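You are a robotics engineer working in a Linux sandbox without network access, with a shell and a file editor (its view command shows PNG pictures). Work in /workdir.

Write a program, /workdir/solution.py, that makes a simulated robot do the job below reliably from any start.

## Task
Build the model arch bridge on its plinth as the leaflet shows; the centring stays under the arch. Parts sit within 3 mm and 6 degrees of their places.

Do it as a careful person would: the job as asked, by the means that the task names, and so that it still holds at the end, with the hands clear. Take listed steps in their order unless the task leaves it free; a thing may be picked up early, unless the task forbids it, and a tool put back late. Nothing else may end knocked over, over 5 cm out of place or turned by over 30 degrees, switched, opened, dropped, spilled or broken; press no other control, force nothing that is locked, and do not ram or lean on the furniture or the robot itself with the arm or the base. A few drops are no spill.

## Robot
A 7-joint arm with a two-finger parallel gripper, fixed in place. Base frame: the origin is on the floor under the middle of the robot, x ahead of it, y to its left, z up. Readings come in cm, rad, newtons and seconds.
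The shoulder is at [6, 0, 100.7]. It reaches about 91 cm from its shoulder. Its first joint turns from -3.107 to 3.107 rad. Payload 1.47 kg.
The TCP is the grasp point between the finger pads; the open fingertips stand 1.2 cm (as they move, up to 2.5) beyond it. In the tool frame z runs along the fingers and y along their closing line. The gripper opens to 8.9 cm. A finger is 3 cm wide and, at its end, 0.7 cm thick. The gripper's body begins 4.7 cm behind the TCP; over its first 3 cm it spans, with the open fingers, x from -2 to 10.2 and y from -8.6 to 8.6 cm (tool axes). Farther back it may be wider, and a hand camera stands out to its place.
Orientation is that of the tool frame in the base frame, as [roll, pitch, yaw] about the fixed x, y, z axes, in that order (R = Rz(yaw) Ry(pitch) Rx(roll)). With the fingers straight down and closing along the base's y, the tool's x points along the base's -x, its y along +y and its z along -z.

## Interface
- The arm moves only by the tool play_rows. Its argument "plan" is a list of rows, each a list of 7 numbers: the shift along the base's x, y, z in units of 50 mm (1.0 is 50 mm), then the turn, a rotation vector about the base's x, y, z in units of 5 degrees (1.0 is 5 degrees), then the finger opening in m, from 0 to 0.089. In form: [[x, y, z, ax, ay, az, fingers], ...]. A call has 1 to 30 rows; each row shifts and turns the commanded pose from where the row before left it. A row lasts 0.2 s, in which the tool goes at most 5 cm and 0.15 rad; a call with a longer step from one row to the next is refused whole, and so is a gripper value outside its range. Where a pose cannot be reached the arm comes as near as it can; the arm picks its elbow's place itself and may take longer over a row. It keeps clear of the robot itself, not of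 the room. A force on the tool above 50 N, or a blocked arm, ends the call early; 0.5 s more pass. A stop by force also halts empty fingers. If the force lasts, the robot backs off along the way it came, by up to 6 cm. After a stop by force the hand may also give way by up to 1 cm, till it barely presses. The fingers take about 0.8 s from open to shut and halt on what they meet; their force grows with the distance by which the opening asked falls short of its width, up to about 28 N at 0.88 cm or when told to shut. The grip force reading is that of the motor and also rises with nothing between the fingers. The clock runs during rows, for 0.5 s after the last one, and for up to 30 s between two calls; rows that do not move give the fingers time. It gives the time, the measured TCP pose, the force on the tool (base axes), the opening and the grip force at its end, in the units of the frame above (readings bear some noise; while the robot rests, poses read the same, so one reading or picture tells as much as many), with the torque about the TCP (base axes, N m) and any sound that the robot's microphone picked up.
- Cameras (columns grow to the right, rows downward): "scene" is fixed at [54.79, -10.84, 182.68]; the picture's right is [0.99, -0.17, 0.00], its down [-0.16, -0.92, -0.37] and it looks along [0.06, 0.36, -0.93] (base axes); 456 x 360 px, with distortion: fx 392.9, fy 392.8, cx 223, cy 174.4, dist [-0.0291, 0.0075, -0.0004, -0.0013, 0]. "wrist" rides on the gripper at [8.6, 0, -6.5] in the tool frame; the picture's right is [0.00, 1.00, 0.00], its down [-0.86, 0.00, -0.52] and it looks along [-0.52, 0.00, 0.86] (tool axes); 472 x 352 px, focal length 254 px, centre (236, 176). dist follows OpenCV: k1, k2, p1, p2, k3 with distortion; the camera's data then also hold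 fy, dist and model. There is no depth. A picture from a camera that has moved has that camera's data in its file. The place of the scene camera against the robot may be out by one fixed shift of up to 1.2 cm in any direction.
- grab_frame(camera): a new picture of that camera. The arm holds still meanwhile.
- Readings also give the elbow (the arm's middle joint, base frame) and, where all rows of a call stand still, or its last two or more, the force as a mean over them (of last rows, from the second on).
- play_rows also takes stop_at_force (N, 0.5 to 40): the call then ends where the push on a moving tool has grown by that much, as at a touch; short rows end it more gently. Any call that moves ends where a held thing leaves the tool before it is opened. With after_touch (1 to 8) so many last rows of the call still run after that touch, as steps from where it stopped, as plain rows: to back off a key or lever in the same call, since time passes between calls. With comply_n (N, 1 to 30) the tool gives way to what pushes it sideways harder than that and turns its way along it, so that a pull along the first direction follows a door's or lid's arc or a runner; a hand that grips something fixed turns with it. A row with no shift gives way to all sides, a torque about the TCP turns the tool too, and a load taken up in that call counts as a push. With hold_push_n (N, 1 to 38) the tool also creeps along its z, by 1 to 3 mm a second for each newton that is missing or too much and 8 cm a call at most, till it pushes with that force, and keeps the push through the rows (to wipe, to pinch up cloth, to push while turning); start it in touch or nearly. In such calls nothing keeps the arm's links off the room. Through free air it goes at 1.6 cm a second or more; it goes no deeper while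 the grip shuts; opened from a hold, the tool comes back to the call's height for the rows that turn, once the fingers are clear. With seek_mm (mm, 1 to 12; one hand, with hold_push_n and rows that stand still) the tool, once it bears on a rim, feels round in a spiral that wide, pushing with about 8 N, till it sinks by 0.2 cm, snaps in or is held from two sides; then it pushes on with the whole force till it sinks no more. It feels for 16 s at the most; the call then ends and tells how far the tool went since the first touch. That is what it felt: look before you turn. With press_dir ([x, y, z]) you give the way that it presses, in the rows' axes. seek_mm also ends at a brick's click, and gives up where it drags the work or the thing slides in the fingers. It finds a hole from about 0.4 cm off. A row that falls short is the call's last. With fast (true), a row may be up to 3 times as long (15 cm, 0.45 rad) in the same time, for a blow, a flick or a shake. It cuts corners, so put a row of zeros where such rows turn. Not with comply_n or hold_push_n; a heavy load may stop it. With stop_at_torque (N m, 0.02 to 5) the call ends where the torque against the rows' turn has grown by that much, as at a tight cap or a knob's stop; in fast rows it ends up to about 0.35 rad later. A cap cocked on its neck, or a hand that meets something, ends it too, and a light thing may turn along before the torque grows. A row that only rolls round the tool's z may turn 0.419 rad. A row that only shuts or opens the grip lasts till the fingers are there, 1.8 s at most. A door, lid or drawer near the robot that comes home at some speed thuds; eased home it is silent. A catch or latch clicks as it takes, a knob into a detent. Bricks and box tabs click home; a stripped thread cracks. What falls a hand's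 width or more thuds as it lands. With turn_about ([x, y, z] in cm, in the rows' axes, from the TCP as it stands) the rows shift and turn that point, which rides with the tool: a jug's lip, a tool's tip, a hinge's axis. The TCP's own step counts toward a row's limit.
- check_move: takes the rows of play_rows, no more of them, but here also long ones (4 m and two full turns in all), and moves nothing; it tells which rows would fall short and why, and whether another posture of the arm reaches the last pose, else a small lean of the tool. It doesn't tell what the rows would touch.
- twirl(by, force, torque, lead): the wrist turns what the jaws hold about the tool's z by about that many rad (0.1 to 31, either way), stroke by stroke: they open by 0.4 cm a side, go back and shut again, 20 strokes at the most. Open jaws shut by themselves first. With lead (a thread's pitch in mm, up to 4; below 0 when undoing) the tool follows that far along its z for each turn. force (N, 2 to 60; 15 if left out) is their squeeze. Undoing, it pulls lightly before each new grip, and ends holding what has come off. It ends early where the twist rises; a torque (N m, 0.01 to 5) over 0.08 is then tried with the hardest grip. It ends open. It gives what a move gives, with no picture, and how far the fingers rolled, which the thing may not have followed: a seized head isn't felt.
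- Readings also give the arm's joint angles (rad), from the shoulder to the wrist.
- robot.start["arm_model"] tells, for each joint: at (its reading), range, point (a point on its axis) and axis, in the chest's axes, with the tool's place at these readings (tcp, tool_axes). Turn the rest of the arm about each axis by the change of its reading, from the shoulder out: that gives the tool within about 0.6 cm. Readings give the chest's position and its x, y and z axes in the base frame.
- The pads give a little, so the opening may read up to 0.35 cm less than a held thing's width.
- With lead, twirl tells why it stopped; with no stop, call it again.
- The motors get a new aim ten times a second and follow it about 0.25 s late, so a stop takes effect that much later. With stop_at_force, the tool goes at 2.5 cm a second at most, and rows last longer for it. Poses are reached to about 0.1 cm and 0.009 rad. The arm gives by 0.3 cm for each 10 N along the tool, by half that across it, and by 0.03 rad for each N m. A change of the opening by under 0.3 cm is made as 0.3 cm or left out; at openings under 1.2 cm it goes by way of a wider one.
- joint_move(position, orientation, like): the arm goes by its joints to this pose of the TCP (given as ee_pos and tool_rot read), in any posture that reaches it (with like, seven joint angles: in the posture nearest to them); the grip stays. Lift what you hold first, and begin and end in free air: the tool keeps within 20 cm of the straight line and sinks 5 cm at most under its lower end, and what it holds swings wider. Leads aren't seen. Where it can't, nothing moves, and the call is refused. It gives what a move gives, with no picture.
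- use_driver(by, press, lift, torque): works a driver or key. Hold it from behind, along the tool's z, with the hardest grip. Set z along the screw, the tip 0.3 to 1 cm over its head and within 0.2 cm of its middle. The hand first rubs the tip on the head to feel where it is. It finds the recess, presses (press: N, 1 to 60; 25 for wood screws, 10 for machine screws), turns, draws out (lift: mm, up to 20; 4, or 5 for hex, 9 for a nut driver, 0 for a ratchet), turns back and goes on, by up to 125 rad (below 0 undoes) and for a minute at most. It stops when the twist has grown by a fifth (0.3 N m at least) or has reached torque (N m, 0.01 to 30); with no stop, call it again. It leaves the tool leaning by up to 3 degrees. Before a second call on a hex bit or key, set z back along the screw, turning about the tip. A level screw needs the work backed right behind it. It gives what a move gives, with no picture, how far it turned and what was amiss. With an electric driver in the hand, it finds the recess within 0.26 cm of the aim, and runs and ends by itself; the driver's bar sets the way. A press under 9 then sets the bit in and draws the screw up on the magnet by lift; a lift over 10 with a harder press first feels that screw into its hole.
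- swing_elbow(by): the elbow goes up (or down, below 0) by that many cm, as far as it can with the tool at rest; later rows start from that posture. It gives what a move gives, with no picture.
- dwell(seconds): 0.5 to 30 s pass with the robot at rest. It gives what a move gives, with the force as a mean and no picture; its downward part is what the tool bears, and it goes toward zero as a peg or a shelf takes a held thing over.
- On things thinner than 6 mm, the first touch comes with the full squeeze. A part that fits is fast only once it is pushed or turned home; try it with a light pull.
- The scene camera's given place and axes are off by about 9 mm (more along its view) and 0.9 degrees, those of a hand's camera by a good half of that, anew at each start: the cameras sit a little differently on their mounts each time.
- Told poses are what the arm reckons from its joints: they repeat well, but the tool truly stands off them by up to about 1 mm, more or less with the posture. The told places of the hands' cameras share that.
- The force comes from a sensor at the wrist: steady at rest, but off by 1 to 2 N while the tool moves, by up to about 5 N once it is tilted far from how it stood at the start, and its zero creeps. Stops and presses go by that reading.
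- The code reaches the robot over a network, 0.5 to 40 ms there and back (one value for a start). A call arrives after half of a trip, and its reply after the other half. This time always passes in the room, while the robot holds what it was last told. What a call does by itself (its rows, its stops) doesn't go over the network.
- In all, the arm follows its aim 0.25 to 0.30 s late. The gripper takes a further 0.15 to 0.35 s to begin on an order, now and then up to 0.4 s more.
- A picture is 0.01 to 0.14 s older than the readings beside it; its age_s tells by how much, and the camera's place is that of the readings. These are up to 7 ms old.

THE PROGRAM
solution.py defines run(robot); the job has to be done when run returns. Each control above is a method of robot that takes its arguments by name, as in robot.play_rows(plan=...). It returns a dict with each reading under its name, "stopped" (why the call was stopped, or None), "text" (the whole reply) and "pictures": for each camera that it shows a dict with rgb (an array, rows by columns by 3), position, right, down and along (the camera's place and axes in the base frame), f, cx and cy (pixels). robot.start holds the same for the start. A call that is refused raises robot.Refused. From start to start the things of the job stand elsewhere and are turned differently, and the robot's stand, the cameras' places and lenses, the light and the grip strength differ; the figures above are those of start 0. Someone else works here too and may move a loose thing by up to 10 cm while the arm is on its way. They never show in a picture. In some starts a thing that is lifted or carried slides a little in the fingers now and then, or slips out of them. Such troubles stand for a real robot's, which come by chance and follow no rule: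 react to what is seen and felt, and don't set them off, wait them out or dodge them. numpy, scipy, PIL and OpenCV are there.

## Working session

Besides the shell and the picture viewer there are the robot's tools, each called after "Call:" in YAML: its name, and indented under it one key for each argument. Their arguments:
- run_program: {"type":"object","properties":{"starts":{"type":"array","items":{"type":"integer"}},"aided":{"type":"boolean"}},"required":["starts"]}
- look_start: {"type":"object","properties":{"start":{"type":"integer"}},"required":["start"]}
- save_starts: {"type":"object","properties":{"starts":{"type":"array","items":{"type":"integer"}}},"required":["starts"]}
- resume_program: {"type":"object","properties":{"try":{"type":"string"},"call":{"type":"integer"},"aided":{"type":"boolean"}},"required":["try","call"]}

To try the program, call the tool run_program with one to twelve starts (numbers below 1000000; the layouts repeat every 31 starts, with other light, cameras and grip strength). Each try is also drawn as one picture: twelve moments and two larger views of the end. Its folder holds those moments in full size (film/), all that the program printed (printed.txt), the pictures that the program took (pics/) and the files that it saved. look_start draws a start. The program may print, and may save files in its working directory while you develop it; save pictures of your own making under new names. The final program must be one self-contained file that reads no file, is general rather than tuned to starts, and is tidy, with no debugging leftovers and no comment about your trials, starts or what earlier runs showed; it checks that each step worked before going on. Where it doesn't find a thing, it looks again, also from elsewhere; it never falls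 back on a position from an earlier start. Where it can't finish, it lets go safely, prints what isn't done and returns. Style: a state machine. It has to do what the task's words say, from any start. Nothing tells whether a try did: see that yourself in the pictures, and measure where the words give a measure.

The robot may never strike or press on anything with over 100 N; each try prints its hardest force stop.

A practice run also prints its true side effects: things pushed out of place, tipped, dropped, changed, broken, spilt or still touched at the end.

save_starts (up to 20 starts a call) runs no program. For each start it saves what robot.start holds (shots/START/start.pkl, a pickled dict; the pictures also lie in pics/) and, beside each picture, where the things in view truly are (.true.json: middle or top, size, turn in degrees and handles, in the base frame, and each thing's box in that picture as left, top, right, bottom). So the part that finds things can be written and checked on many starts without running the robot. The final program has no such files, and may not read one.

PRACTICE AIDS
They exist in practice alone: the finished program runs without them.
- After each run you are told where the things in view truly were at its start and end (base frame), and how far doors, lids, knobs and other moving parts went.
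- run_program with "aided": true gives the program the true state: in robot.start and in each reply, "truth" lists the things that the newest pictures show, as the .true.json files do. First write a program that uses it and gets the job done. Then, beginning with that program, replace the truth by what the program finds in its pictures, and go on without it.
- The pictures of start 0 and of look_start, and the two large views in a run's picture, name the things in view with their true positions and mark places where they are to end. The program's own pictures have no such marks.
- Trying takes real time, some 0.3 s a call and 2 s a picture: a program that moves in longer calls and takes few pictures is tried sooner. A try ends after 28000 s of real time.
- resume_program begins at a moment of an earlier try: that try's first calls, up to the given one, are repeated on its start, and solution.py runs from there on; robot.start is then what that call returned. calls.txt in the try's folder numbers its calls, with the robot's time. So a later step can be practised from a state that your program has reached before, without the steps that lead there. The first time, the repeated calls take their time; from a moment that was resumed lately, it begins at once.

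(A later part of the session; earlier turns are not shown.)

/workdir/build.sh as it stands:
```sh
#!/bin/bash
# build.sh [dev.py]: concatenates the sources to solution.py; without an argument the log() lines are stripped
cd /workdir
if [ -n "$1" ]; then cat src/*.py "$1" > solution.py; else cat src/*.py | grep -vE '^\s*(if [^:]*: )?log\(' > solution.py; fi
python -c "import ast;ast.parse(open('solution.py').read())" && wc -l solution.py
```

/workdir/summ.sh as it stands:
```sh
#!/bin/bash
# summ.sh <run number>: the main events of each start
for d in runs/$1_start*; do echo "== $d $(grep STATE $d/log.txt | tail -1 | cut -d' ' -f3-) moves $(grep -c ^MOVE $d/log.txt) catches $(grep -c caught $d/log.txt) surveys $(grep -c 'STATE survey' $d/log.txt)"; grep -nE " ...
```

Call:
run_program:
  starts: [600060,600066,600067,600068,600069,600071,600073,600075,600078,600080,600083,600086]
  aided: true

```text
start 600060: the program ran to its end; ended at 1125 s after 850 calls; force stops 0; side effects: none; picture: runs/035_start600060/film.png
truly, at the start (base frame, cm): bridge pier middle [51.3, 50.5, 86.8], turned -168.0 degrees; bridge pier middle [85.5, 14.4, 86.8], turned 170.0 degrees; arch centring middle [44.9, 43.5, 84.7], turned -42.0 degrees; arch stone middle [37.3, 39.6, 82.9], turned -33.0 degrees; arch stone middle [41.4, 34.3, 82.9], turned -48.0 degrees; arch stone middle [75.0, 4.5, 82.9], turned -117.0 degrees; arch stone middle [76.4, -4.3, 82.9], turned 104.0 degrees; keystone middle [90.1, -0.1, 81.8], turned -55.0 degrees; roadway middle [55.5, 19.4, 82.4], turned -44.0 degrees; loan card middle [48.1, 69.3, 80.1], turned -135.0 degrees
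truly, at the end (base frame, cm): bridge pier middle [72.0, 21.7, 88.0], turned -45.0 degrees; bridge pier middle [57.8, 35.8, 88.0], turned 135.0 degrees; arch centring middle [64.9, 28.7, 85.9], turned -45.0 degrees; arch stone middle [69.6, 24.2, 87.6], turned -45.0 degrees; arch stone middle [60.4, 33.3, 87.5], turned -45.0 degrees; arch stone middle [62.4, 31.2, 89.6], turned -45.0 degrees; arch stone middle [67.5, 26.2, 89.7], turned 135.0 degrees; keystone middle [65.0, 28.8, 90.6], turned -45.0 degrees; roadway middle [65.0, 28.7, 93.4], turned -45.0 degrees; model board middle [62.6, 26.5, 80.7], turned -45.0 degrees; bridge plinth middle [64.9, 28.8, 82.3], turned -45.0 degrees; bridge leaflet middle [80.2, 44.2, 93.3], turned -45.0 degrees
truly, parts that move: label printer print key slides from 0 (shut) to 3 (open) mm: -0 at the start, -0 to -0 on the way, -0 at the end
put_aside: emulated drop
line_up: emulated drop
line_up: emulated drop
The bridge stands.

start 600066: the program ran to its end; ended at 1185 s after 898 calls; force stops 0; side effects: none; picture: runs/035_start600066/film.png
truly, at the start (base frame, cm): bridge pier middle [37.3, 49.6, 86.8], turned 135.0 degrees; bridge pier middle [70.8, 20.9, 86.8], turned -44.0 degrees; arch centring middle [30.8, 43.5, 84.7], turned -42.0 degrees; arch stone middle [18.9, 37.8, 82.9], turned -125.0 degrees; arch stone middle [29.1, 34.6, 82.9], turned -153.0 degrees; arch stone middle [56.2, 5.3, 82.9], turned -42.0 degrees; arch stone middle [65.6, -2.5, 82.9], turned 82.0 degrees; keystone middle [67.5, 6.2, 83.1], turned -120.0 degrees; roadway middle [41.4, 19.4, 82.4], turned -44.0 degrees; model board middle [48.4, 26.5, 80.7], turned -45.0 degrees; bridge plinth middle [50.6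, 28.6, 82.3], turned -45.0 degrees
truly, at the end (base frame, cm): bridge pier middle [57.7, 21.6, 88.0], turned -45.0 degrees; bridge pier middle [43.5, 35.8, 88.0], turned 135.0 degrees; arch centring middle [50.5, 28.7, 85.9], turned -45.0 degrees; arch stone middle [55.2, 24.2, 87.5], turned 135.0 degrees; arch stone middle [48.1, 31.2, 89.7], turned 135.0 degrees; arch stone middle [46.0, 33.3, 87.5], turned -45.0 degrees; arch stone middle [53.1, 26.3, 89.6], turned -45.0 degrees; keystone middle [50.6, 28.7, 90.6], turned -45.0 degrees; roadway middle [50.6, 28.8, 93.4], turned -45.0 degrees; model board middle [48.4, 26.5, 80.7], turned -45.0 degrees; bridge plinth middle [50.6, 28.7, 82.3], turned -45.0 degrees; bridge leaflet middle [66.1, 44.2, 93.3], turned -45.0 degrees
truly, parts that move: label printer print key slides from 0 (shut) to 3 (open) mm: -0 at the start, -0 to -0 on the way, -0 at the end
line_up: emulated drop
approach: a part is no longer where it was
line_up: emulated drop
take: emulated drop
The bridge stands.

start 600067: the program ran to its end; ended at 1231 s after 908 calls; force stops 0; side effects: none; picture: runs/035_start600067/film.png
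truly, at the start (base frame, cm): bridge pier middle [49.1, 52.0, 86.8], turned 135.0 degrees; bridge pier middle [95.7, 7.9, 86.2], turned 149.0 degrees; arch centring middle [42.9, 44.5, 84.7], turned 125.0 degrees; arch stone middle [33.4, 37.1, 82.9], turned 38.0 degrees; arch stone middle [41.4, 34.3, 82.9], turned -48.0 degrees; arch stone middle [67.7, 3.5, 82.9], turned 69.0 degrees; arch stone middle [76.0, 8.0, 82.9], turned 126.0 degrees; keystone middle [84.4, 5.0, 83.1], turned 133.0 degrees; roadway middle [55.5, 19.4, 82.4], turned -44.0 degrees
truly, at the end (base frame, cm): bridge pier middle [71.8, 21.5, 88.0], turned -45.0 degrees; bridge pier middle [57.7, 35.7, 88.0], turned 135.0 degrees; arch centring middle [64.8, 28.6, 85.9], turned 135.0 degrees; arch stone middle [67.3, 26.1, 89.7], turned -45.0 degrees; arch stone middle [69.3, 24.0, 87.5], turned -45.0 degrees; arch stone middle [60.2, 33.3, 87.5], turned 135.0 degrees; arch stone middle [62.3, 31.2, 89.6], turned 135.0 degrees; keystone middle [64.7, 28.6, 90.6], turned -46.0 degrees; roadway middle [64.8, 28.6, 93.4], turned -45.0 degrees; model board middle [62.6, 26.5, 80.7], turned -45.0 degrees; bridge plinth middle [64.7, 28.6, 82.3], turned -45.0 degrees; bridge leaflet middle [80.2, 44.2, 93.3], turned -45.0 degrees
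truly, parts that move: label printer print key slides from 0 (shut) to 3 (open) mm: -0 at the start, -0 to -0 on the way, -0 at the end
The centring has slid in the fingers and is taken anew.
line_up: emulated drop
line_up: the arm was stopped (the held thing left the tool; the commanded pose is now the measured one)
inspect: the arm was stopped (the held thing left the tool; the commanded pose is now the measured one)
put_aside: the arm was stopped (the held thing left the tool; the commanded pose is now the measured one)
The bridge stands.

start 600068: the program ran to its end; ended at 1195 s after 998 calls; force stops 0; side effects: arch stone on the floor; picture: runs/035_start600068/film.png
truly, at the start (base frame, cm): bridge pier middle [68.3, 19.9, 86.8], turned -90.0 degrees; bridge pier middle [68.4, -26.8, 86.8], turned -70.0 degrees; arch centring middle [58.0, 25.1, 84.7], turned -101.0 degrees; arch stone middle [45.5, 28.0, 82.9], turned -17.0 degrees; arch stone middle [50.2, 17.3, 82.9], turned -12.0 degrees; arch stone middle [55.8, -33.9, 82.9], turned 0.0 degrees; arch stone middle [62.1, -35.9, 82.3], turned 178.0 degrees; keystone middle [57.5, -21.2, 83.1], turned -74.0 degrees; roadway middle [48.0, -0.5, 82.4], turned -89.0 degrees; model board middle [58.0, -0.5, 80.7], turned -90.0 degrees; bridge plinth middle [61.0, -0.5, 82.3], turned -90.0 degrees
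truly, at the end (base frame, cm): bridge pier middle [60.9, 9.6, 88.0], turned 90.0 degrees; bridge pier middle [61.0, -10.5, 88.0], turned -90.0 degrees; arch centring middle [61.0, -0.6, 85.9], turned -90.0 degrees; arch stone middle [43.2, -16.6, 1.4], turned 134.0 degrees; arch stone middle [50.3, 17.0, 82.9], turned -10.0 degrees; arch stone middle [55.8, -33.9, 82.9], turned 0.0 degrees; arch stone middle [62.1, -36.0, 82.3], turned 178.0 degrees; keystone middle [57.5, -21.2, 83.1], turned -74.0 degrees; roadway middle [48.0, -0.5, 82.4], turned -89.0 degrees; bridge plinth middle [61.0, -0.5, 82.3], turned -90.0 degrees; bridge leaflet middle [83.0, -0.5, 93.3], turned -90.0 degrees; model board middle [58.0, -0.5, 80.7], turned -90.0 degrees; booklet middle [80.0, -46.0, 80.3], turned -97.0 degrees; booklet middle [80.0, -46.0, 80.1], turned -86.0 degrees
truly, parts that move: label printer print key slides from 0 (shut) to 3 (open) mm: -0 at the start, -0 to -0 on the way, -0 at the end
line_up: emulated drop
line_up: emulated drop
line_up: emulated drop
line_up: the arm was stopped (the held thing left the tool; the commanded pose is now the measured one)
Not found: arch stone
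Not done: left lower stone, right lower stone, left upper stone, right upper stone, keystone, roadway

start 600069: the program ran to its end; ended at 1860 s after 1434 calls; force stops 0; side effects: none; picture: runs/035_start600069/film.png
truly, at the start (base frame, cm): bridge pier middle [48.6, 52.8, 86.8], turned -170.0 degrees; bridge pier middle [87.2, 11.9, 86.8], turned -169.0 degrees; arch centring middle [41.2, 42.2, 84.7], turned -51.0 degrees; arch stone middle [31.8, 36.8, 82.9], turned -51.0 degrees; arch stone middle [38.0, 31.7, 82.9], turned -21.0 degrees; arch stone middle [66.8, 1.8, 82.9], turned -42.0 degrees; arch stone middle [87.4, -0.9, 82.2], turned 55.0 degrees; keystone middle [72.5, -1.7, 83.1], turned -161.0 degrees; roadway middle [52.0, 15.9, 82.4], turned -44.0 degrees; model board middle [59.0, 23.0, 80.7], turned -45.0 degrees; bridge plinth middle [61.2, 25.1, 82.3], turned -45.0 degrees
truly, at the end (base frame, cm): bridge pier middle [68.3, 18.0, 88.0], turned -45.0 degrees; bridge pier middle [54.2, 32.2, 88.0], turned 135.0 degrees; arch centring middle [61.3, 25.2, 85.9], turned 135.0 degrees; arch stone middle [56.7, 29.7, 87.5], turned 135.0 degrees; arch stone middle [58.8, 27.7, 89.7], turned -45.0 degrees; arch stone middle [63.8, 22.7, 89.7], turned -45.0 degrees; arch stone middle [65.8, 20.6, 87.5], turned -45.0 degrees; keystone middle [61.3, 25.2, 90.6], turned 135.0 degrees; roadway middle [61.3, 25.1, 93.4], turned -45.0 degrees; model board middle [59.0, 23.0, 80.7], turned -45.0 degrees; bridge plinth middle [61.3, 25.2, 82.3], turned -45.0 degrees; bridge leaflet middle [76.7, 40.6, 93.3], turned -45.0 degrees
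truly, parts that move: label printer print key slides from 0 (shut) to 3 (open) mm: -0 at the start, -0 to -0 on the way, -0 at the end; label printer z key slides from 0 (shut) to 3 (open) mm: -0 at the start, -0 to -0 on the way, -0 at the end
line_up: the arm was stopped (the held thing left the tool; the commanded pose is now the measured one)
line_up: emulated drop
line_up: emulated drop
line_up: emulated drop
put_aside: the arm was stopped (the held thing left the tool; the commanded pose is now the measured one)
The arch stone has slid in the fingers and is taken anew.
take: the arch stone doesn't come up
approach: a part is no longer where it was
The bridge stands.

start 600071: the program ran to its end; ended at 1045 s after 780 calls; force stops 0; side effects: none; picture: runs/035_start600071/film.png
truly, at the start (base frame, cm): bridge pier middle [42.1, 52.5, 86.8], turned 119.0 degrees; bridge pier middle [80.3, 14.1, 86.8], turned -98.0 degrees; arch centring middle [32.8, 48.5, 84.7], turned -28.0 degrees; arch stone middle [24.7, 43.8, 82.9], turned -51.0 degrees; arch stone middle [30.8, 37.8, 82.9], turned -48.0 degrees; arch stone middle [59.8, 8.8, 82.9], turned -42.0 degrees; arch stone middle [63.8, 2.0, 82.9], turned 101.0 degrees; keystone middle [65.5, 15.3, 83.1], turned 43.0 degrees; roadway middle [44.9, 23.0, 82.4], turned -44.0 degrees; model board middle [52.0, 30.1, 80.7], turned -45.0 degrees; bridge plinth middle [54.1, 32.2, 82.3], turned -45.0 degrees
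truly, at the end (base frame, cm): bridge pier middle [46.9, 39.3, 88.0], turned 134.0 degrees; bridge pier middle [61.0, 24.9, 88.0], turned -46.0 degrees; arch centring middle [54.0, 32.1, 85.9], turned -46.0 degrees; arch stone middle [49.5, 36.7, 87.5], turned 134.0 degrees; arch stone middle [58.6, 27.5, 87.5], turned -46.0 degrees; arch stone middle [56.6, 29.6, 89.7], turned -46.0 degrees; arch stone middle [51.5, 34.6, 89.6], turned 134.0 degrees; keystone middle [54.0, 32.1, 90.6], turned -46.0 degrees; roadway middle [53.9, 32.1, 93.4], turned -45.0 degrees; model board middle [52.0, 30.1, 80.7], turned -45.0 degrees; bridge plinth middle [54.0, 32.1, 82.3], turned -46.0 degrees; bridge leaflet middle [69.6, 47.7, 93.3], turned -45.0 degrees
truly, parts that move: label printer print key slides from 0 (shut) to 3 (open) mm: -0 at the start, -0 to -0 on the way, -0 at the end
line_up: emulated drop
line_up: emulated drop
take: emulated drop
The bridge stands.

start 600073: the program ran to its end; ended at 1448 s after 1053 calls; force stops 0; side effects: none; picture: runs/035_start600073/film.png
truly, at the start (base frame, cm): bridge pier middle [44.8, 40.5, 86.8], turned 76.0 degrees; bridge pier middle [91.8, 15.3, 82.2], turned 123.0 degrees; arch centring middle [35.9, 37.0, 84.7], turned 124.0 degrees; arch stone middle [26.2, 30.3, 82.9], turned 24.0 degrees; arch stone middle [32.5, 24.9, 82.9], turned -50.0 degrees; arch stone middle [63.4, 1.7, 82.9], turned 7.0 degrees; arch stone middle [74.9, -10.8, 82.4], turned -95.0 degrees; keystone middle [84.1, -4.4, 81.8], turned -59.0 degrees; roadway middle [48.4, 12.4, 82.4], turned -44.0 degrees
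truly, at the end (base frame, cm): bridge pier middle [50.4, 28.6, 88.0], turned 135.0 degrees; bridge pier middle [64.7, 14.4, 88.0], turned -45.0 degrees; arch centring middle [57.6, 21.5, 85.9], turned 135.0 degrees; arch stone middle [53.0, 26.0, 87.5], turned -45.0 degrees; arch stone middle [62.2, 16.9, 87.6], turned -45.0 degrees; arch stone middle [55.0, 24.0, 89.6], turned -45.0 degrees; arch stone middle [60.1, 19.0, 89.7], turned 135.0 degrees; keystone middle [57.5, 21.4, 90.6], turned 135.0 degrees; roadway middle [57.6, 21.6, 93.4], turned -45.0 degrees; model board middle [55.5, 19.4, 80.7], turned -45.0 degrees; bridge plinth middle [57.5, 21.5, 82.3], turned -45.0 degrees; bridge leaflet middle [73.6, 37.6, 93.3], turned -45.0 degrees
truly, parts that move: label printer print key slides from 0 (shut) to 3 (open) mm: -0 at the start, -0 to -0 on the way, -0 at the end
line_up: emulated drop
line_up: emulated drop
line_up: emulated drop
The bridge stands.

start 600075: the program ran to its end; ended at 1493 s after 1148 calls; force stops 0; side effects: none; picture: runs/035_start600075/film.png
truly, at the start (base frame, cm): bridge pier middle [41.2, 55.4, 86.8], turned -35.0 degrees; bridge pier middle [85.8, 9.6, 86.8], turned 31.0 degrees; arch centring middle [37.8, 43.5, 84.7], turned -42.0 degrees; arch stone middle [28.3, 40.3, 82.9], turned -51.0 degrees; arch stone middle [35.9, 31.7, 82.9], turned 56.0 degrees; arch stone middle [77.2, 5.9, 82.9], turned 111.0 degrees; arch stone middle [71.8, -4.9, 82.9], turned -55.0 degrees; keystone middle [70.9, 13.0, 83.1], turned -68.0 degrees; roadway middle [48.4, 19.4, 82.4], turned -44.0 degrees; model board middle [55.5, 26.5, 80.7], turned -45.0 degrees; bridge plinth middle [57.6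, 28.6, 82.3], turned -45.0 degrees
truly, at the end (base frame, cm): bridge pier middle [50.7, 35.9, 88.0], turned 134.0 degrees; bridge pier middle [64.8, 21.6, 88.0], turned -46.0 degrees; arch centring middle [57.8, 28.7, 85.9], turned -46.0 degrees; arch stone middle [55.4, 31.4, 89.6], turned -46.0 degrees; arch stone middle [62.4, 24.2, 87.6], turned 134.0 degrees; arch stone middle [60.3, 26.2, 89.7], turned 134.0 degrees; arch stone middle [53.3, 33.4, 87.5], turned 134.0 degrees; keystone middle [57.9, 28.8, 90.6], turned -46.0 degrees; roadway middle [57.8, 28.8, 93.4], turned -45.0 degrees; model board middle [55.5, 26.5, 80.7], turned -45.0 degrees; bridge plinth middle [57.7, 28.7, 82.3], turned -46.0 degrees; bridge leaflet middle [73.2, 44.2, 93.3], turned -45.0 degrees
truly, parts that move: label printer print key slides from 0 (shut) to 3 (open) mm: -0 at the start, -0 to -0 on the way, -0 at the end
line_up: emulated drop
line_up: emulated drop
put_aside: emulated drop
line_up: the arm was stopped (the held thing left the tool; the commanded pose is now the measured one)
The bridge stands.

start 600078: the program ran to its end; ended at 1174 s after 891 calls; force stops 0; side effects: none; picture: runs/035_start600078/film.png
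truly, at the start (base frame, cm): bridge pier middle [46.3, 41.8, 86.8], turned -8.0 degrees; bridge pier middle [78.9, 7.9, 86.8], turned 124.0 degrees; arch centring middle [37.8, 36.4, 84.7], turned -42.0 degrees; arch stone middle [28.3, 33.2, 82.9], turned -51.0 degrees; arch stone middle [31.7, 27.5, 82.9], turned -137.0 degrees; arch stone middle [78.4, -2.8, 82.9], turned 149.0 degrees; arch stone middle [72.9, -7.6, 82.9], turned -71.0 degrees; keystone middle [67.1, -3.0, 83.1], turned -112.0 degrees; roadway middle [48.4, 12.4, 82.4], turned -44.0 degrees
truly, at the end (base frame, cm): bridge pier middle [50.6, 28.8, 88.0], turned 135.0 degrees; bridge pier middle [64.7, 14.5, 88.0], turned -46.0 degrees; arch centring middle [57.7, 21.6, 85.9], turned -46.0 degrees; arch stone middle [62.2, 17.0, 87.5], turned -46.0 degrees; arch stone middle [53.1, 26.2, 87.5], turned 134.0 degrees; arch stone middle [60.1, 19.1, 89.7], turned 134.0 degrees; arch stone middle [55.1, 24.1, 89.6], turned -46.0 degrees; keystone middle [57.7, 21.6, 90.6], turned -46.0 degrees; roadway middle [57.6, 21.7, 93.4], turned -45.0 degrees; model board middle [55.5, 19.4, 80.7], turned -45.0 degrees; bridge plinth middle [57.6, 21.6, 82.3], turned -46.0 degrees; bridge leaflet middle [73.2, 37.1, 93.3], turned -45.0 degrees
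truly, parts that move: label printer print key slides from 0 (shut) to 3 (open) mm: -0 at the start, -0 to -0 on the way, -0 at the end
line_up: emulated drop
line_up: the arm was stopped (the held thing left the tool; the commanded pose is now the measured one)
take: emulated drop
line_up: emulated drop
line_up: the arm was stopped (the held thing left the tool; the commanded pose is now the measured one)
The bridge stands.

start 600080: the program ran to its end; ended at 1246 s after 936 calls; force stops 0; side effects: none; picture: runs/035_start600080/film.png
truly, at the start (base frame, cm): bridge pier middle [41.9, 59.9, 86.8], turned 104.0 degrees; bridge pier middle [86.3, 11.7, 86.8], turned 82.0 degrees; arch centring middle [35.9, 48.5, 84.7], turned 15.0 degrees; arch stone middle [28.3, 40.3, 82.9], turned -51.0 degrees; arch stone middle [33.4, 31.8, 82.9], turned -143.0 degrees; arch stone middle [78.3, 4.9, 82.9], turned 139.0 degrees; arch stone middle [74.2, -6.6, 81.8], turned 123.0 degrees; keystone middle [62.8, 3.1, 83.1], turned -119.0 degrees; roadway middle [48.4, 19.4, 82.4], turned -44.0 degrees; model board middle [55.5, 26.5, 80.7], turned -45.0 degrees; bridge plinth middle [57.6, 28.6, 82.3], turned -45.0 degrees
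truly, at the end (base frame, cm): bridge pier middle [64.7, 21.6, 88.0], turned -45.0 degrees; bridge pier middle [50.5, 35.8, 88.0], turned 135.0 degrees; arch centring middle [57.6, 28.6, 85.9], turned -45.0 degrees; arch stone middle [60.2, 26.2, 89.7], turned -45.0 degrees; arch stone middle [62.3, 24.2, 87.6], turned -45.0 degrees; arch stone middle [55.2, 31.2, 89.6], turned -45.0 degrees; arch stone middle [53.0, 33.2, 87.5], turned -45.0 degrees; keystone middle [57.7, 28.7, 90.6], turned -45.0 degrees; roadway middle [57.6, 28.7, 93.4], turned -45.0 degrees; model board middle [55.5, 26.5, 80.7], turned -45.0 degrees; bridge plinth middle [57.7, 28.7, 82.3], turned -45.0 degrees; bridge leaflet middle [73.3, 44.2, 93.3], turned -45.0 degrees
truly, parts that move: label printer print key slides from 0 (shut) to 3 (open) mm: -0 at the start, -0 to -0 on the way, -0 at the end; label printer z key slides from 0 (shut) to 3 (open) mm: -0 at the start, -0 to -0 on the way, -0 at the end
line_up: emulated drop
put_aside: emulated drop
line_up: no free way for the arm
recover: emulated drop
The arch stone has slid in the fingers and is taken anew.
The bridge stands.

start 600083: the program ran to its end; ended at 3000 s after 2294 calls; force stops 0; side effects: none; picture: runs/035_start600083/film.png
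truly, at the start (base frame, cm): bridge pier middle [42.6, 59.7, 86.8], turned -158.0 degrees; bridge pier middle [84.5, 35.5, 82.2], turned -11.0 degrees; arch centring middle [34.3, 54.1, 84.7], turned -42.0 degrees; arch stone middle [26.0, 53.3, 82.9], turned -121.0 degrees; arch stone middle [33.3, 45.9, 82.9], turned -121.0 degrees; arch stone middle [72.9, 24.7, 82.9], turned -131.0 degrees; arch stone middle [62.2, 14.8, 82.9], turned 144.0 degrees; keystone middle [71.6, 14.3, 83.1], turned -11.0 degrees; roadway middle [44.9, 30.1, 82.4], turned -44.0 degrees; model board middle [52.0, 37.1, 80.7], turned -45.0 degrees
truly, at the end (base frame, cm): bridge pier middle [61.2, 32.1, 88.0], turned -46.0 degrees; bridge pier middle [47.1, 46.5, 88.0], turned 134.0 degrees; arch centring middle [54.0, 39.3, 85.9], turned 135.0 degrees; arch stone middle [49.5, 43.9, 87.6], turned -46.0 degrees; arch stone middle [51.6, 41.8, 89.7], turned -46.0 degrees; arch stone middle [58.6, 34.7, 87.5], turned 134.0 degrees; arch stone middle [56.6, 36.7, 89.6], turned 135.0 degrees; keystone middle [54.1, 39.3, 90.6], turned -46.0 degrees; roadway middle [54.1, 39.4, 93.4], turned -46.0 degrees; bridge plinth middle [54.1, 39.3, 82.3], turned -46.0 degrees; model board middle [52.0, 37.1, 80.7], turned -45.0 degrees; booklet middle [99.7, 20.5, 80.3], turned -52.0 degrees; booklet middle [99.7, 20.5, 80.1], turned -41.0 degrees; bridge leaflet middle [69.6, 54.8, 93.3], turned -45.0 degrees
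{_S.get('calls')}]" if a[0]=='STATE' else '')+'\n'); _L.flush()
take: the fingers haven't closed properly on the pier
take: the fingers haven't closed properly on the pier
take: the fingers haven't closed properly on the pier
take: the fingers haven't closed properly on the pier
take: the fingers haven't closed properly on the pier
take: the fingers haven't closed properly on the pier
take: the fingers haven't closed properly on the pier
take: the fingers haven't closed properly on the pier
take: the fingers haven't closed properly on the pier
take: the fingers haven't closed properly on the pier
take: the fingers haven't closed properly on the pier
put_aside: emulated drop
take: the fingers haven't closed properly on the pier
take: the fingers haven't closed properly on the pier
take: the fingers haven't closed properly on the pier
take: the fingers haven't closed properly on the pier
take: the fingers haven't closed properly on the pier
line_up: emulated drop
approach: a part is no longer where it was
Traceback (most recent call last):
  File "solution.py", line 2227, in run
    try: job.run()
         ~~~~~~~^^
  File "solution.py", line 1843, in run
    state = state()
  File "solution.py", line 1868, in survey
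    views = [bench.look(x, y + turn_by / 10, distance, yaw + turn_by, tilt)
             ~~~~~~~~~~^^^^^^^^^^^^^^^^^^^^^^^^^^^^^^^^^^^^^^^^^^^^^^^^^^^^
  File "solution.py", line 1409, in look
    return self.arm.look(apply(self.site, (x, y, z)), distance, heading + yaw * DEG, tilt * DEG,
           ~~~~~~~~~~~~~^^^^^^^^^^^^^^^^^^^^^^^^^^^^^^^^^^^^^^^^^^^^^^^^^^^^^^^^^^^^^^^^^^^^^^^^
  File "solution.py", line 1213, in look
    self.travel(tools[k], obstacles)
    ~~~~~~~~~~~^^^^^^^^^^^^^^^^^^^^^
  File "solution.py", line 1131, in travel
    self.swing(angles)
    ~~~~~~~~~~^^^^^^^^
  File "solution.py", line 1169, in swing
    if not self.stride(stops[k]):
           ~~~~~~~~~~~^^^^^^^^^^
  File "solution.py", line 1179, in stride
    reply = self.robot.joint_move(
  File "solution.py", line 2202, in call
    if o.get('time_s',0)>3000: raise RuntimeError('dev time cap')
                               ^^^^^^^^^^^^^^^^^^^^^^^^^^^^^^^^^^
RuntimeError: dev time cap

start 600086: the program ran to its end; ended at 1507 s after 1164 calls; force stops 0; side effects: none; picture: runs/035_start600086/film.png
truly, at the start (base frame, cm): bridge pier middle [48.5, 63.0, 82.2], turned -70.0 degrees; bridge pier middle [77.6, 15.5, 86.8], turned 51.0 degrees; arch centring middle [43.6, 43.4, 84.7], turned -136.0 degrees; arch stone middle [28.3, 40.3, 82.9], turned -51.0 degrees; arch stone middle [33.9, 36.3, 82.9], turned -79.0 degrees; arch stone middle [62.2, 8.2, 82.9], turned 34.0 degrees; arch stone middle [68.2, -2.3, 82.9], turned 146.0 degrees; keystone middle [73.8, 4.9, 83.1], turned -61.0 degrees; roadway middle [48.4, 19.4, 82.4], turned -44.0 degrees; model board middle [55.5, 26.5, 80.7], turned -45.0 degrees; bridge plinth middle [57.6, 28.6, 82.3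], turned -45.0 degrees
truly, at the end (base frame, cm): bridge pier middle [64.9, 21.6, 88.0], turned -45.0 degrees; bridge pier middle [50.6, 35.8, 88.0], turned 135.0 degrees; arch centring middle [57.7, 28.8, 85.9], turned -45.0 degrees; arch stone middle [62.4, 24.2, 87.5], turned -45.0 degrees; arch stone middle [53.1, 33.3, 87.6], turned 135.0 degrees; arch stone middle [55.3, 31.4, 89.7], turned -45.0 degrees; arch stone middle [60.3, 26.3, 89.6], turned 135.0 degrees; keystone middle [57.9, 28.8, 90.6], turned -45.0 degrees; roadway middle [57.8, 28.7, 93.4], turned -45.0 degrees; model board middle [55.5, 26.5, 80.7], turned -45.0 degrees; bridge plinth middle [57.7, 28.7, 82.3], turned -45.0 degrees; bridge leaflet middle [73.2, 44.2, 93.3], turned -45.0 degrees
truly, parts that move: label printer print key slides from 0 (shut) to 3 (open) mm: -0 at the start, -0 to -0 on the way, -0 at the end; label printer z key slides from 0 (shut) to 3 (open) mm: -0 at the start, -0 to -0 on the way, -0 at the end; label printer delete key slides from 0 (shut) to 3 (open) mm: -0 at the start, -0 to -0 on the way, -0 at the end; label printer r key slides from 0 (shut) to 3 (open) mm: -0 at the start, -0 to -0 on the way, -0 at the end
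line_up: emulated drop
line_up: emulated drop
approach: a part is no longer where it was
line_up: emulated drop
The bridge stands.
```

```bash
cd /workdir; ./build.sh
grep -nE "^MOVE|width|TROUBLE" runs/035_start600083/log.txt | cut -c1-250 | head -70
```

```text
2123 solution.py
100:MOVE pier mid[-22.63   6.32   5.34] rpy[  -0.1    0.3 -112.3] err[ 0.01 -0.06  0.1 ] -> right pier kind 55 open 6.2 | z[ 0.07  0.17 -0.98] x[-0.4 -0.9 -0.2] tcp[-22.8   5.8   8.2] | z[-0.17 -0.   -0.98] x[ 1.   0.  -0.2] tcp[10.5  0.   9.4]
111:  width 4.400 27.800 [-0.4  0.4  0.9]
152:MOVE pier mid[24.03 18.82  0.7 ] rpy[-89.7   0.3  33.9] err[-0.11 -0.08 -0.03] -> pier mid[-42.   -9.    0.7] rpy[-90.   0.   0.] err[-43.02  30.54  -5.69] kind 232 open 8.9 | ASKEW z[-0.27  0.72 -0.64] x[-0.2  0.6  0.8] tcp[26.8 14.2  2.7] | z[ 
163:  width 7.440 28.200 [-0.3  0.4  1.8]
172:TROUBLE emulated drop
201:MOVE pier mid[-1.14  6.81  3.4 ] rpy[-105.9   -0.2   -0.3] err[ 0.03 -0.14  0.03] -> pier mid[-24.    5.    3.5] rpy[-0. 90.  0.] err[-17.39  14.78   0.18] kind 466 open 5.2 | z[ 0.84  0.07 -0.54] x[0.5 0.4 0.8] tcp[-5.1  3.3  6.2] | z[ 0.22  0.5
216:  width 3.840 27.500 [-1.5  0.2  0.8]
217:TROUBLE the fingers haven't closed properly on the pier
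234:MOVE pier mid[-1.16  6.8   3.4 ] rpy[-105.9    0.4    0.3] err[ 0.01 -0.13  0.03] -> pier mid[-24.    5.    3.5] rpy[-0. 90.  0.] err[-17.39  14.78   0.18] kind 433 open 5.2 | z[ 0.48 -0.11 -0.87] x[-0.8 -0.4 -0.4] tcp[-4.8  3.6  7.1] | z[ 0.13  
249:  width 3.750 28.000 [-0.6  0.1  1. ]
250:TROUBLE the fingers haven't closed properly on the pier
299:MOVE pier mid[-1.14  6.82  3.37] rpy[-105.9    0.2    0.1] err[ 0.03 -0.13  0.  ] -> pier mid[-24.    5.    3.5] rpy[-0. 90.  0.] err[-17.39  14.78   0.18] kind 466 open 5.2 | z[ 0.83  0.08 -0.54] x[0.5 0.4 0.8] tcp[-5.1  3.3  6.2] | z[ 0.22  0.5
314:  width 3.840 27.800 [-1.   0.3  1. ]
315:TROUBLE the fingers haven't closed properly on the pier
332:MOVE pier mid[-1.12  6.92  3.37] rpy[-105.5    0.3   -0.1] err[ 0.02 -0.17  0.1 ] -> pier mid[-24.    5.    3.5] rpy[-0. 90.  0.] err[-17.49  14.68   0.28] kind 468 open 5.2 | z[ 0.62 -0.05 -0.79] x[0.7 0.4 0.6] tcp[-4.9  3.3  5.5] | z[ 0.17  0.7
346:  width 3.910 27.900 [-0.8  0.2  0.9]
347:TROUBLE the fingers haven't closed properly on the pier
364:MOVE pier mid[-1.12  6.94  3.37] rpy[-105.5    0.3   -0.2] err[ 0.03 -0.16  0.1 ] -> pier mid[-24.    5.    3.5] rpy[-0. 90.  0.] err[-17.49  14.68   0.28] kind 431 open 5.2 | z[ 0.74  0.02 -0.68] x[-0.6 -0.4 -0.7] tcp[-5.1  3.4  6. ] | z[ 0.2   
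379:  width 3.750 28.100 [-1.1  0.   1. ]
380:TROUBLE the fingers haven't closed properly on the pier
429:MOVE pier mid[-1.12  6.94  3.34] rpy[-105.5   -0.1   -0.3] err[ 0.04 -0.16  0.08] -> pier mid[-24.    5.    3.5] rpy[-0. 90.  0.] err[-17.49  14.68   0.28] kind 433 open 5.2 | z[ 0.48 -0.11 -0.87] x[-0.8 -0.3 -0.4] tcp[-4.8  3.8  7. ] | z[ 0.13  
444:  width 3.750 27.700 [-0.9 -0.3  1.1]
445:TROUBLE the fingers haven't closed properly on the pier
462:MOVE pier mid[-1.2   6.95  3.37] rpy[-105.3    0.5    0.6] err[-0.01 -0.1   0.1 ] -> pier mid[-24.    5.    3.5] rpy[-0. 90.  0.] err[-17.49  14.68   0.28] kind 466 open 5.2 | z[ 0.83  0.09 -0.55] x[0.5 0.4 0.8] tcp[-5.1  3.4  6.2] | z[ 0.22  0.5
477:  width 3.910 27.500 [-1.1 -0.2  1.3]
478:TROUBLE the fingers haven't closed properly on the pier
495:MOVE pier mid[-1.19  6.95  3.36] rpy[-105.3    0.5    0.8] err[-0.01 -0.1   0.1 ] -> pier mid[-24.    5.    3.5] rpy[-0. 90.  0.] err[-17.49  14.68   0.28] kind 431 open 5.2 | z[ 0.73  0.03 -0.68] x[-0.6 -0.4 -0.7] tcp[-5.1  3.3  6. ] | z[ 0.2   
510:  width 3.810 28.300 [-1.   0.1  1.4]
511:TROUBLE the fingers haven't closed properly on the pier
560:MOVE pier mid[-1.22  6.97  3.36] rpy[-105.3    0.6    1.5] err[-0.02 -0.07  0.09] -> pier mid[-24.    5.    3.5] rpy[-0. 90.  0.] err[-17.49  14.68   0.28] kind 468 open 5.2 | z[ 0.61 -0.03 -0.79] x[0.7 0.4 0.6] tcp[-4.9  3.2  5.5] | z[ 0.17  0.7
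574:  width 3.880 28.100 [-0.7 -0.3  1.2]
575:TROUBLE the fingers haven't closed properly on the pier
592:MOVE pier mid[-1.21  6.94  3.38] rpy[-105.3    0.6    1.4] err[-0.02 -0.1   0.11] -> pier mid[-24.    5.    3.5] rpy[-0. 90.  0.] err[-17.49  14.68   0.28] kind 433 open 5.2 | z[ 0.48 -0.09 -0.87] x[-0.8 -0.4 -0.4] tcp[-4.8  3.6  7. ] | z[ 0.13  
607:  width 3.810 27.800 [-0.9  0.2  1.1]
608:TROUBLE the fingers haven't closed properly on the pier
625:MOVE pier mid[-1.18  7.03  3.35] rpy[-105.     0.5    0.9] err[-0.04 -0.15  0.08] -> pier mid[-24.    5.    3.5] rpy[-0. 90.  0.] err[-17.59  14.58   0.28] kind 466 open 5.2 | z[ 0.83  0.1  -0.55] x[0.5 0.4 0.8] tcp[-5.1  3.4  6.1] | z[ 0.22  0.5
640:  width 3.840 27.600 [-1.  -0.1  1.8]
641:TROUBLE the fingers haven't closed properly on the pier
690:MOVE pier mid[-1.2   7.    3.33] rpy[-105.3    0.4    0.7] err[ 0.02 -0.16  0.06] -> pier mid[-24.    5.    3.5] rpy[-0. 90.  0.] err[-17.49  14.58   0.28] kind 431 open 5.2 | z[ 0.73  0.03 -0.68] x[-0.6 -0.4 -0.7] tcp[-5.1  3.4  6. ] | z[ 0.2   
705:  width 3.690 27.900 [-0.9  0.2  1.7]
712:TROUBLE emulated drop
763:MOVE pier mid[-2.31  6.38  3.47] rpy[-106.4    1.6    4.8] err[-0.   -0.11 -0.  ] -> pier mid[-42.  -9.   2.] rpy[-60.  90.   0.] err[-38.92  17.14  -1.38] kind 468 open 5.2 | z[ 0.6  -0.01 -0.8 ] x[0.7 0.4 0.5] tcp[-5.7  2.5  5.7] | z[-0.58  0.5
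777:  width 3.880 28.400 [-1.  -0.1  1.3]
778:TROUBLE the fingers haven't closed properly on the pier
796:MOVE pier mid[-2.3   6.43  3.51] rpy[-106.2    1.6    4.7] err[-0.06 -0.19  0.04] -> pier mid[42. -9.  2.] rpy[90. 90.  0.] err[ 16.28 -28.95  -4.52] kind 431 open 5.2 | z[ 0.72  0.07 -0.69] x[-0.6 -0.4 -0.7] tcp[-5.9  2.6  6.3] | z[ 0.64 -0.2  -
811:  width 3.840 27.800 [-1.3 -0.1  1.4]
812:TROUBLE the fingers haven't closed properly on the pier
829:MOVE pier mid[-2.3   6.47  3.5 ] rpy[-106.     1.5    4.5] err[-0.03 -0.16  0.03] -> pier mid[42. -9.  2.] rpy[90. 90.  0.] err[ 16.28 -28.95  -4.52] kind 433 open 5.2 | z[ 0.47 -0.08 -0.88] x[-0.8 -0.4 -0.4] tcp[-5.6  3.   7.2] | z[ 0.87 -0.13 -
843:  width 3.810 28.200 [-0.5 -0.5  1.1]
844:TROUBLE the fingers haven't closed properly on the pier
893:MOVE pier mid[-2.3   6.5   3.45] rpy[-106.2    1.3    4.2] err[-0.01 -0.13  0.09] -> pier mid[-42.  -9.   2.] rpy[-60.  90.   0.] err[-39.02  17.04  -1.28] kind 468 open 5.2 | z[ 0.61 -0.01 -0.8 ] x[0.7 0.4 0.5] tcp[-5.8  2.6  5.7] | z[-0.58  0.5
907:  width 3.880 27.900 [-0.9 -0.5  1.2]
908:TROUBLE the fingers haven't closed properly on the pier
925:MOVE pier mid[-2.3   6.5   3.49] rpy[-106.3    1.3    4.4] err[-0.01 -0.13  0.12] -> pier mid[42. -9.  2.] rpy[90. 90.  0.] err[ 16.28 -28.95  -4.52] kind 466 open 5.2 | z[ 0.82  0.14 -0.56] x[0.5 0.4 0.8] tcp[-5.9  2.7  6.4] | z[ 0.5  -0.22 -0.8
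940:  width 3.880 27.500 [-1.  -0.6  1.8]
941:TROUBLE the fingers haven't closed properly on the pier
958:MOVE pier mid[-2.28  6.49  3.5 ] rpy[-105.9    1.6    4.9] err[-0.01 -0.16  0.04] -> pier mid[42. -9.  2.] rpy[90. 90.  0.] err[ 16.28 -28.95  -4.52] kind 431 open 5.2 | z[ 0.72  0.08 -0.69] x[-0.6 -0.4 -0.7] tcp[-5.9  2.6  6.3] | z[ 0.64 -0.2  -
973:  width 3.690 27.700 [-0.9 -0.6  1.4]
996:MOVE pier mid[42.06 -9.01  2.01] rpy[-108.1   89.9  162.3] err[-0.08 -0.1  -0.01] -> left pier kind 49 open 6.2 | z[-0.01  0.64 -0.77] x[ 0.  -0.8 -0.6] tcp[42.1 -8.5  2.4] | z[-0.77  0.01 -0.64] x[-0.6  0.   0.8] tcp[-9.9  0.1  6. ]
1008:  width 4.400 27.700 [-0.4 -1.   1.6]
1047:MOVE centring mid[-24.4   -3.61   3.21] rpy[ 0.1 -0.1  2.9] err[ 0.02 -0.22  0.09] -> centring kind 54 open 6.2 | z[ 0.  0. -1.] x[1.  0.1 0. ] tcp[-24.4  -3.6   6.2] | z[-0.  0. -1.] x[ 1. -0. -0.] tcp[ 0.  -0.1  7.3]
1060:  width 4.400 28.000 [-0.3  0.   1.1]
1068:TROUBLE emulated drop
1101:MOVE centring mid[-11.45  -6.7    3.27] rpy[-112.    -0.9  177.8] err[-0.02 -0.07  0.03] -> centring mid[-34.82   2.     2.3 ] rpy[-45.  -0. -90.] err[-10.35  22.62  -0.91] kind 140 open 7.3 | z[ 0.64  0.26 -0.72] x[-0.8  0.3 -0.6] tcp[-12.2  -7
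1118:  width 6.350 27.600 [-1.1 -1.   1.8]
1140:MOVE centring mid[-34.84   2.     2.21] rpy[-45.4   1.5 -90.3] err[ 0.03 -0.06  0.  ] -> centring kind 18 open 6.2 | z[-0.71  0.02 -0.7 ] x[0. 1. 0.] tcp[-32.3   1.9   4.7] | z[-0.  0. -1.] x[-1.  0.  0.] tcp[-0.  -0.   7.9]
1152:  width 4.400 27.600 [-0.3 -0.3  1.9]
1275:MOVE centring mid[-23.87   1.09   3.14] rpy[ 0.1 -0.1 61.1] err[ 0.03 -0.07  0.01] -> centring kind 54 open 6.2 | z[-0.  0. -1.] x[0.5 0.9 0. ] tcp[-23.9   1.1   4.9] | z[-0.  0. -1.] x[ 1. -0. -0.] tcp[-0.  -0.   6.1]
1290:  width 4.400 27.800 [-1.3 -0.9  1.9]
1344:MOVE arch stone mid[23.65  2.93  1.42] rpy[  0.7   0.9 -85.7] err[-0.02 -0.23  0.02] -> right lower stone kind 57 open 6.2 | z[-0.03  0.51 -0.86] x[ 0.1 -0.9 -0.5] tcp[23.8  1.   3.4] | z[-0.31  0.   -0.95] x[-1.   0.   0.3] tcp[ 6.6 -0.1  8.8]
```

```bash
cd /workdir; grep -nE "^MOVE|TROUBLE|carry|route|call .*left|held" runs/035_start600068/log.txt | cut -c1-250 | grep -A12 -E "MOVE arch stone" | head -30; ./summ.sh 035 20 | grep -E "==|JUDGE"
```

```text
368:MOVE arch stone mid[-28.53 -15.45   1.43] rpy[ 0.2  0.8 73. ] err[0.05 0.02 0.05] -> right lower stone kind 15 open 6.2 | z[ 0.14  0.47 -0.87] x[-0.3 -0.8 -0.5] tcp[-28.9 -16.8   3.3] | z[-0.31  0.   -0.95] x[-1.   0.   0.3] tcp[ 6.8 -0.1  8.4]
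370:  route 1 0 1.500
384:  held [0.89] [ 0.004  0.001  0.06   0.001  0.002 -0.001]
387:  carry 2.812 0.000 0.000
388:  route 4 4 1.500
389:   call 519 joint_move the held thing left the tool; the commanded pose is now the  None []
390:  not arrived the held thing left the tool; the commanded pose is now the measured one [ 0.048 -0.113 -0.03  -0.003  0.001 -0.002]
391:TROUBLE the arm was stopped (the held thing left the tool; the commanded pose is now the measured one)
395:  route 1 0 1.500
397:  route 1 0 1.500
405:  route 1 0 1.500
407:  route 1 0 1.500
409:  route 1 0 1.500
== runs/035_start600060 1109.100 [real 2177 cpu 179 call 833] moves 13 catches 0 surveys 1
683:JUDGE worst 1.5
== runs/035_start600066 1169.200 [real 2252 cpu 179 call 883] moves 13 catches 2 surveys 1
699:JUDGE worst 1.2
== runs/035_start600067 1216.700 [real 2440 cpu 218 call 893] moves 14 catches 1 surveys 1
760:JUDGE worst 1.5
== runs/035_start600068 1186.500 [real 2193 cpu 163 call 997] moves 7 catches 0 surveys 2
601:JUDGE worst 266.5
== runs/035_start600069 1829.800 [real 3351 cpu 286 call 1404] moves 18 catches 1 surveys 3
1036:JUDGE worst 1.5
== runs/035_start600071 1030.700 [real 2009 cpu 169 call 764] moves 12 catches 0 surveys 1
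649:JUDGE worst 1.6
== runs/035_start600073 1436.400 [real 2743 cpu 301 call 1039] moves 18 catches 0 surveys 1
873:JUDGE worst 1.5
== runs/035_start600075 1470.500 [real 2647 cpu 237 call 1125] moves 14 catches 0 surveys 2
849:JUDGE worst 2.7
== runs/035_start600078 1149.000 [real 2162 cpu 187 call 865] moves 14 catches 0 surveys 1
750:JUDGE worst 1.8
== runs/035_start600080 1232.300 [real 2315 cpu 186 call 921] moves 14 catches 1 surveys 1
735:JUDGE worst 1.5
== runs/035_start600083 2971.200 [real 5093 cpu 464 call 2267] moves 32 catches 5 surveys 8
== runs/035_start600086 1492.900 [real 2646 cpu 214 call 1149] moves 15 catches 0 surveys 2
857:JUDGE worst 2.3
```

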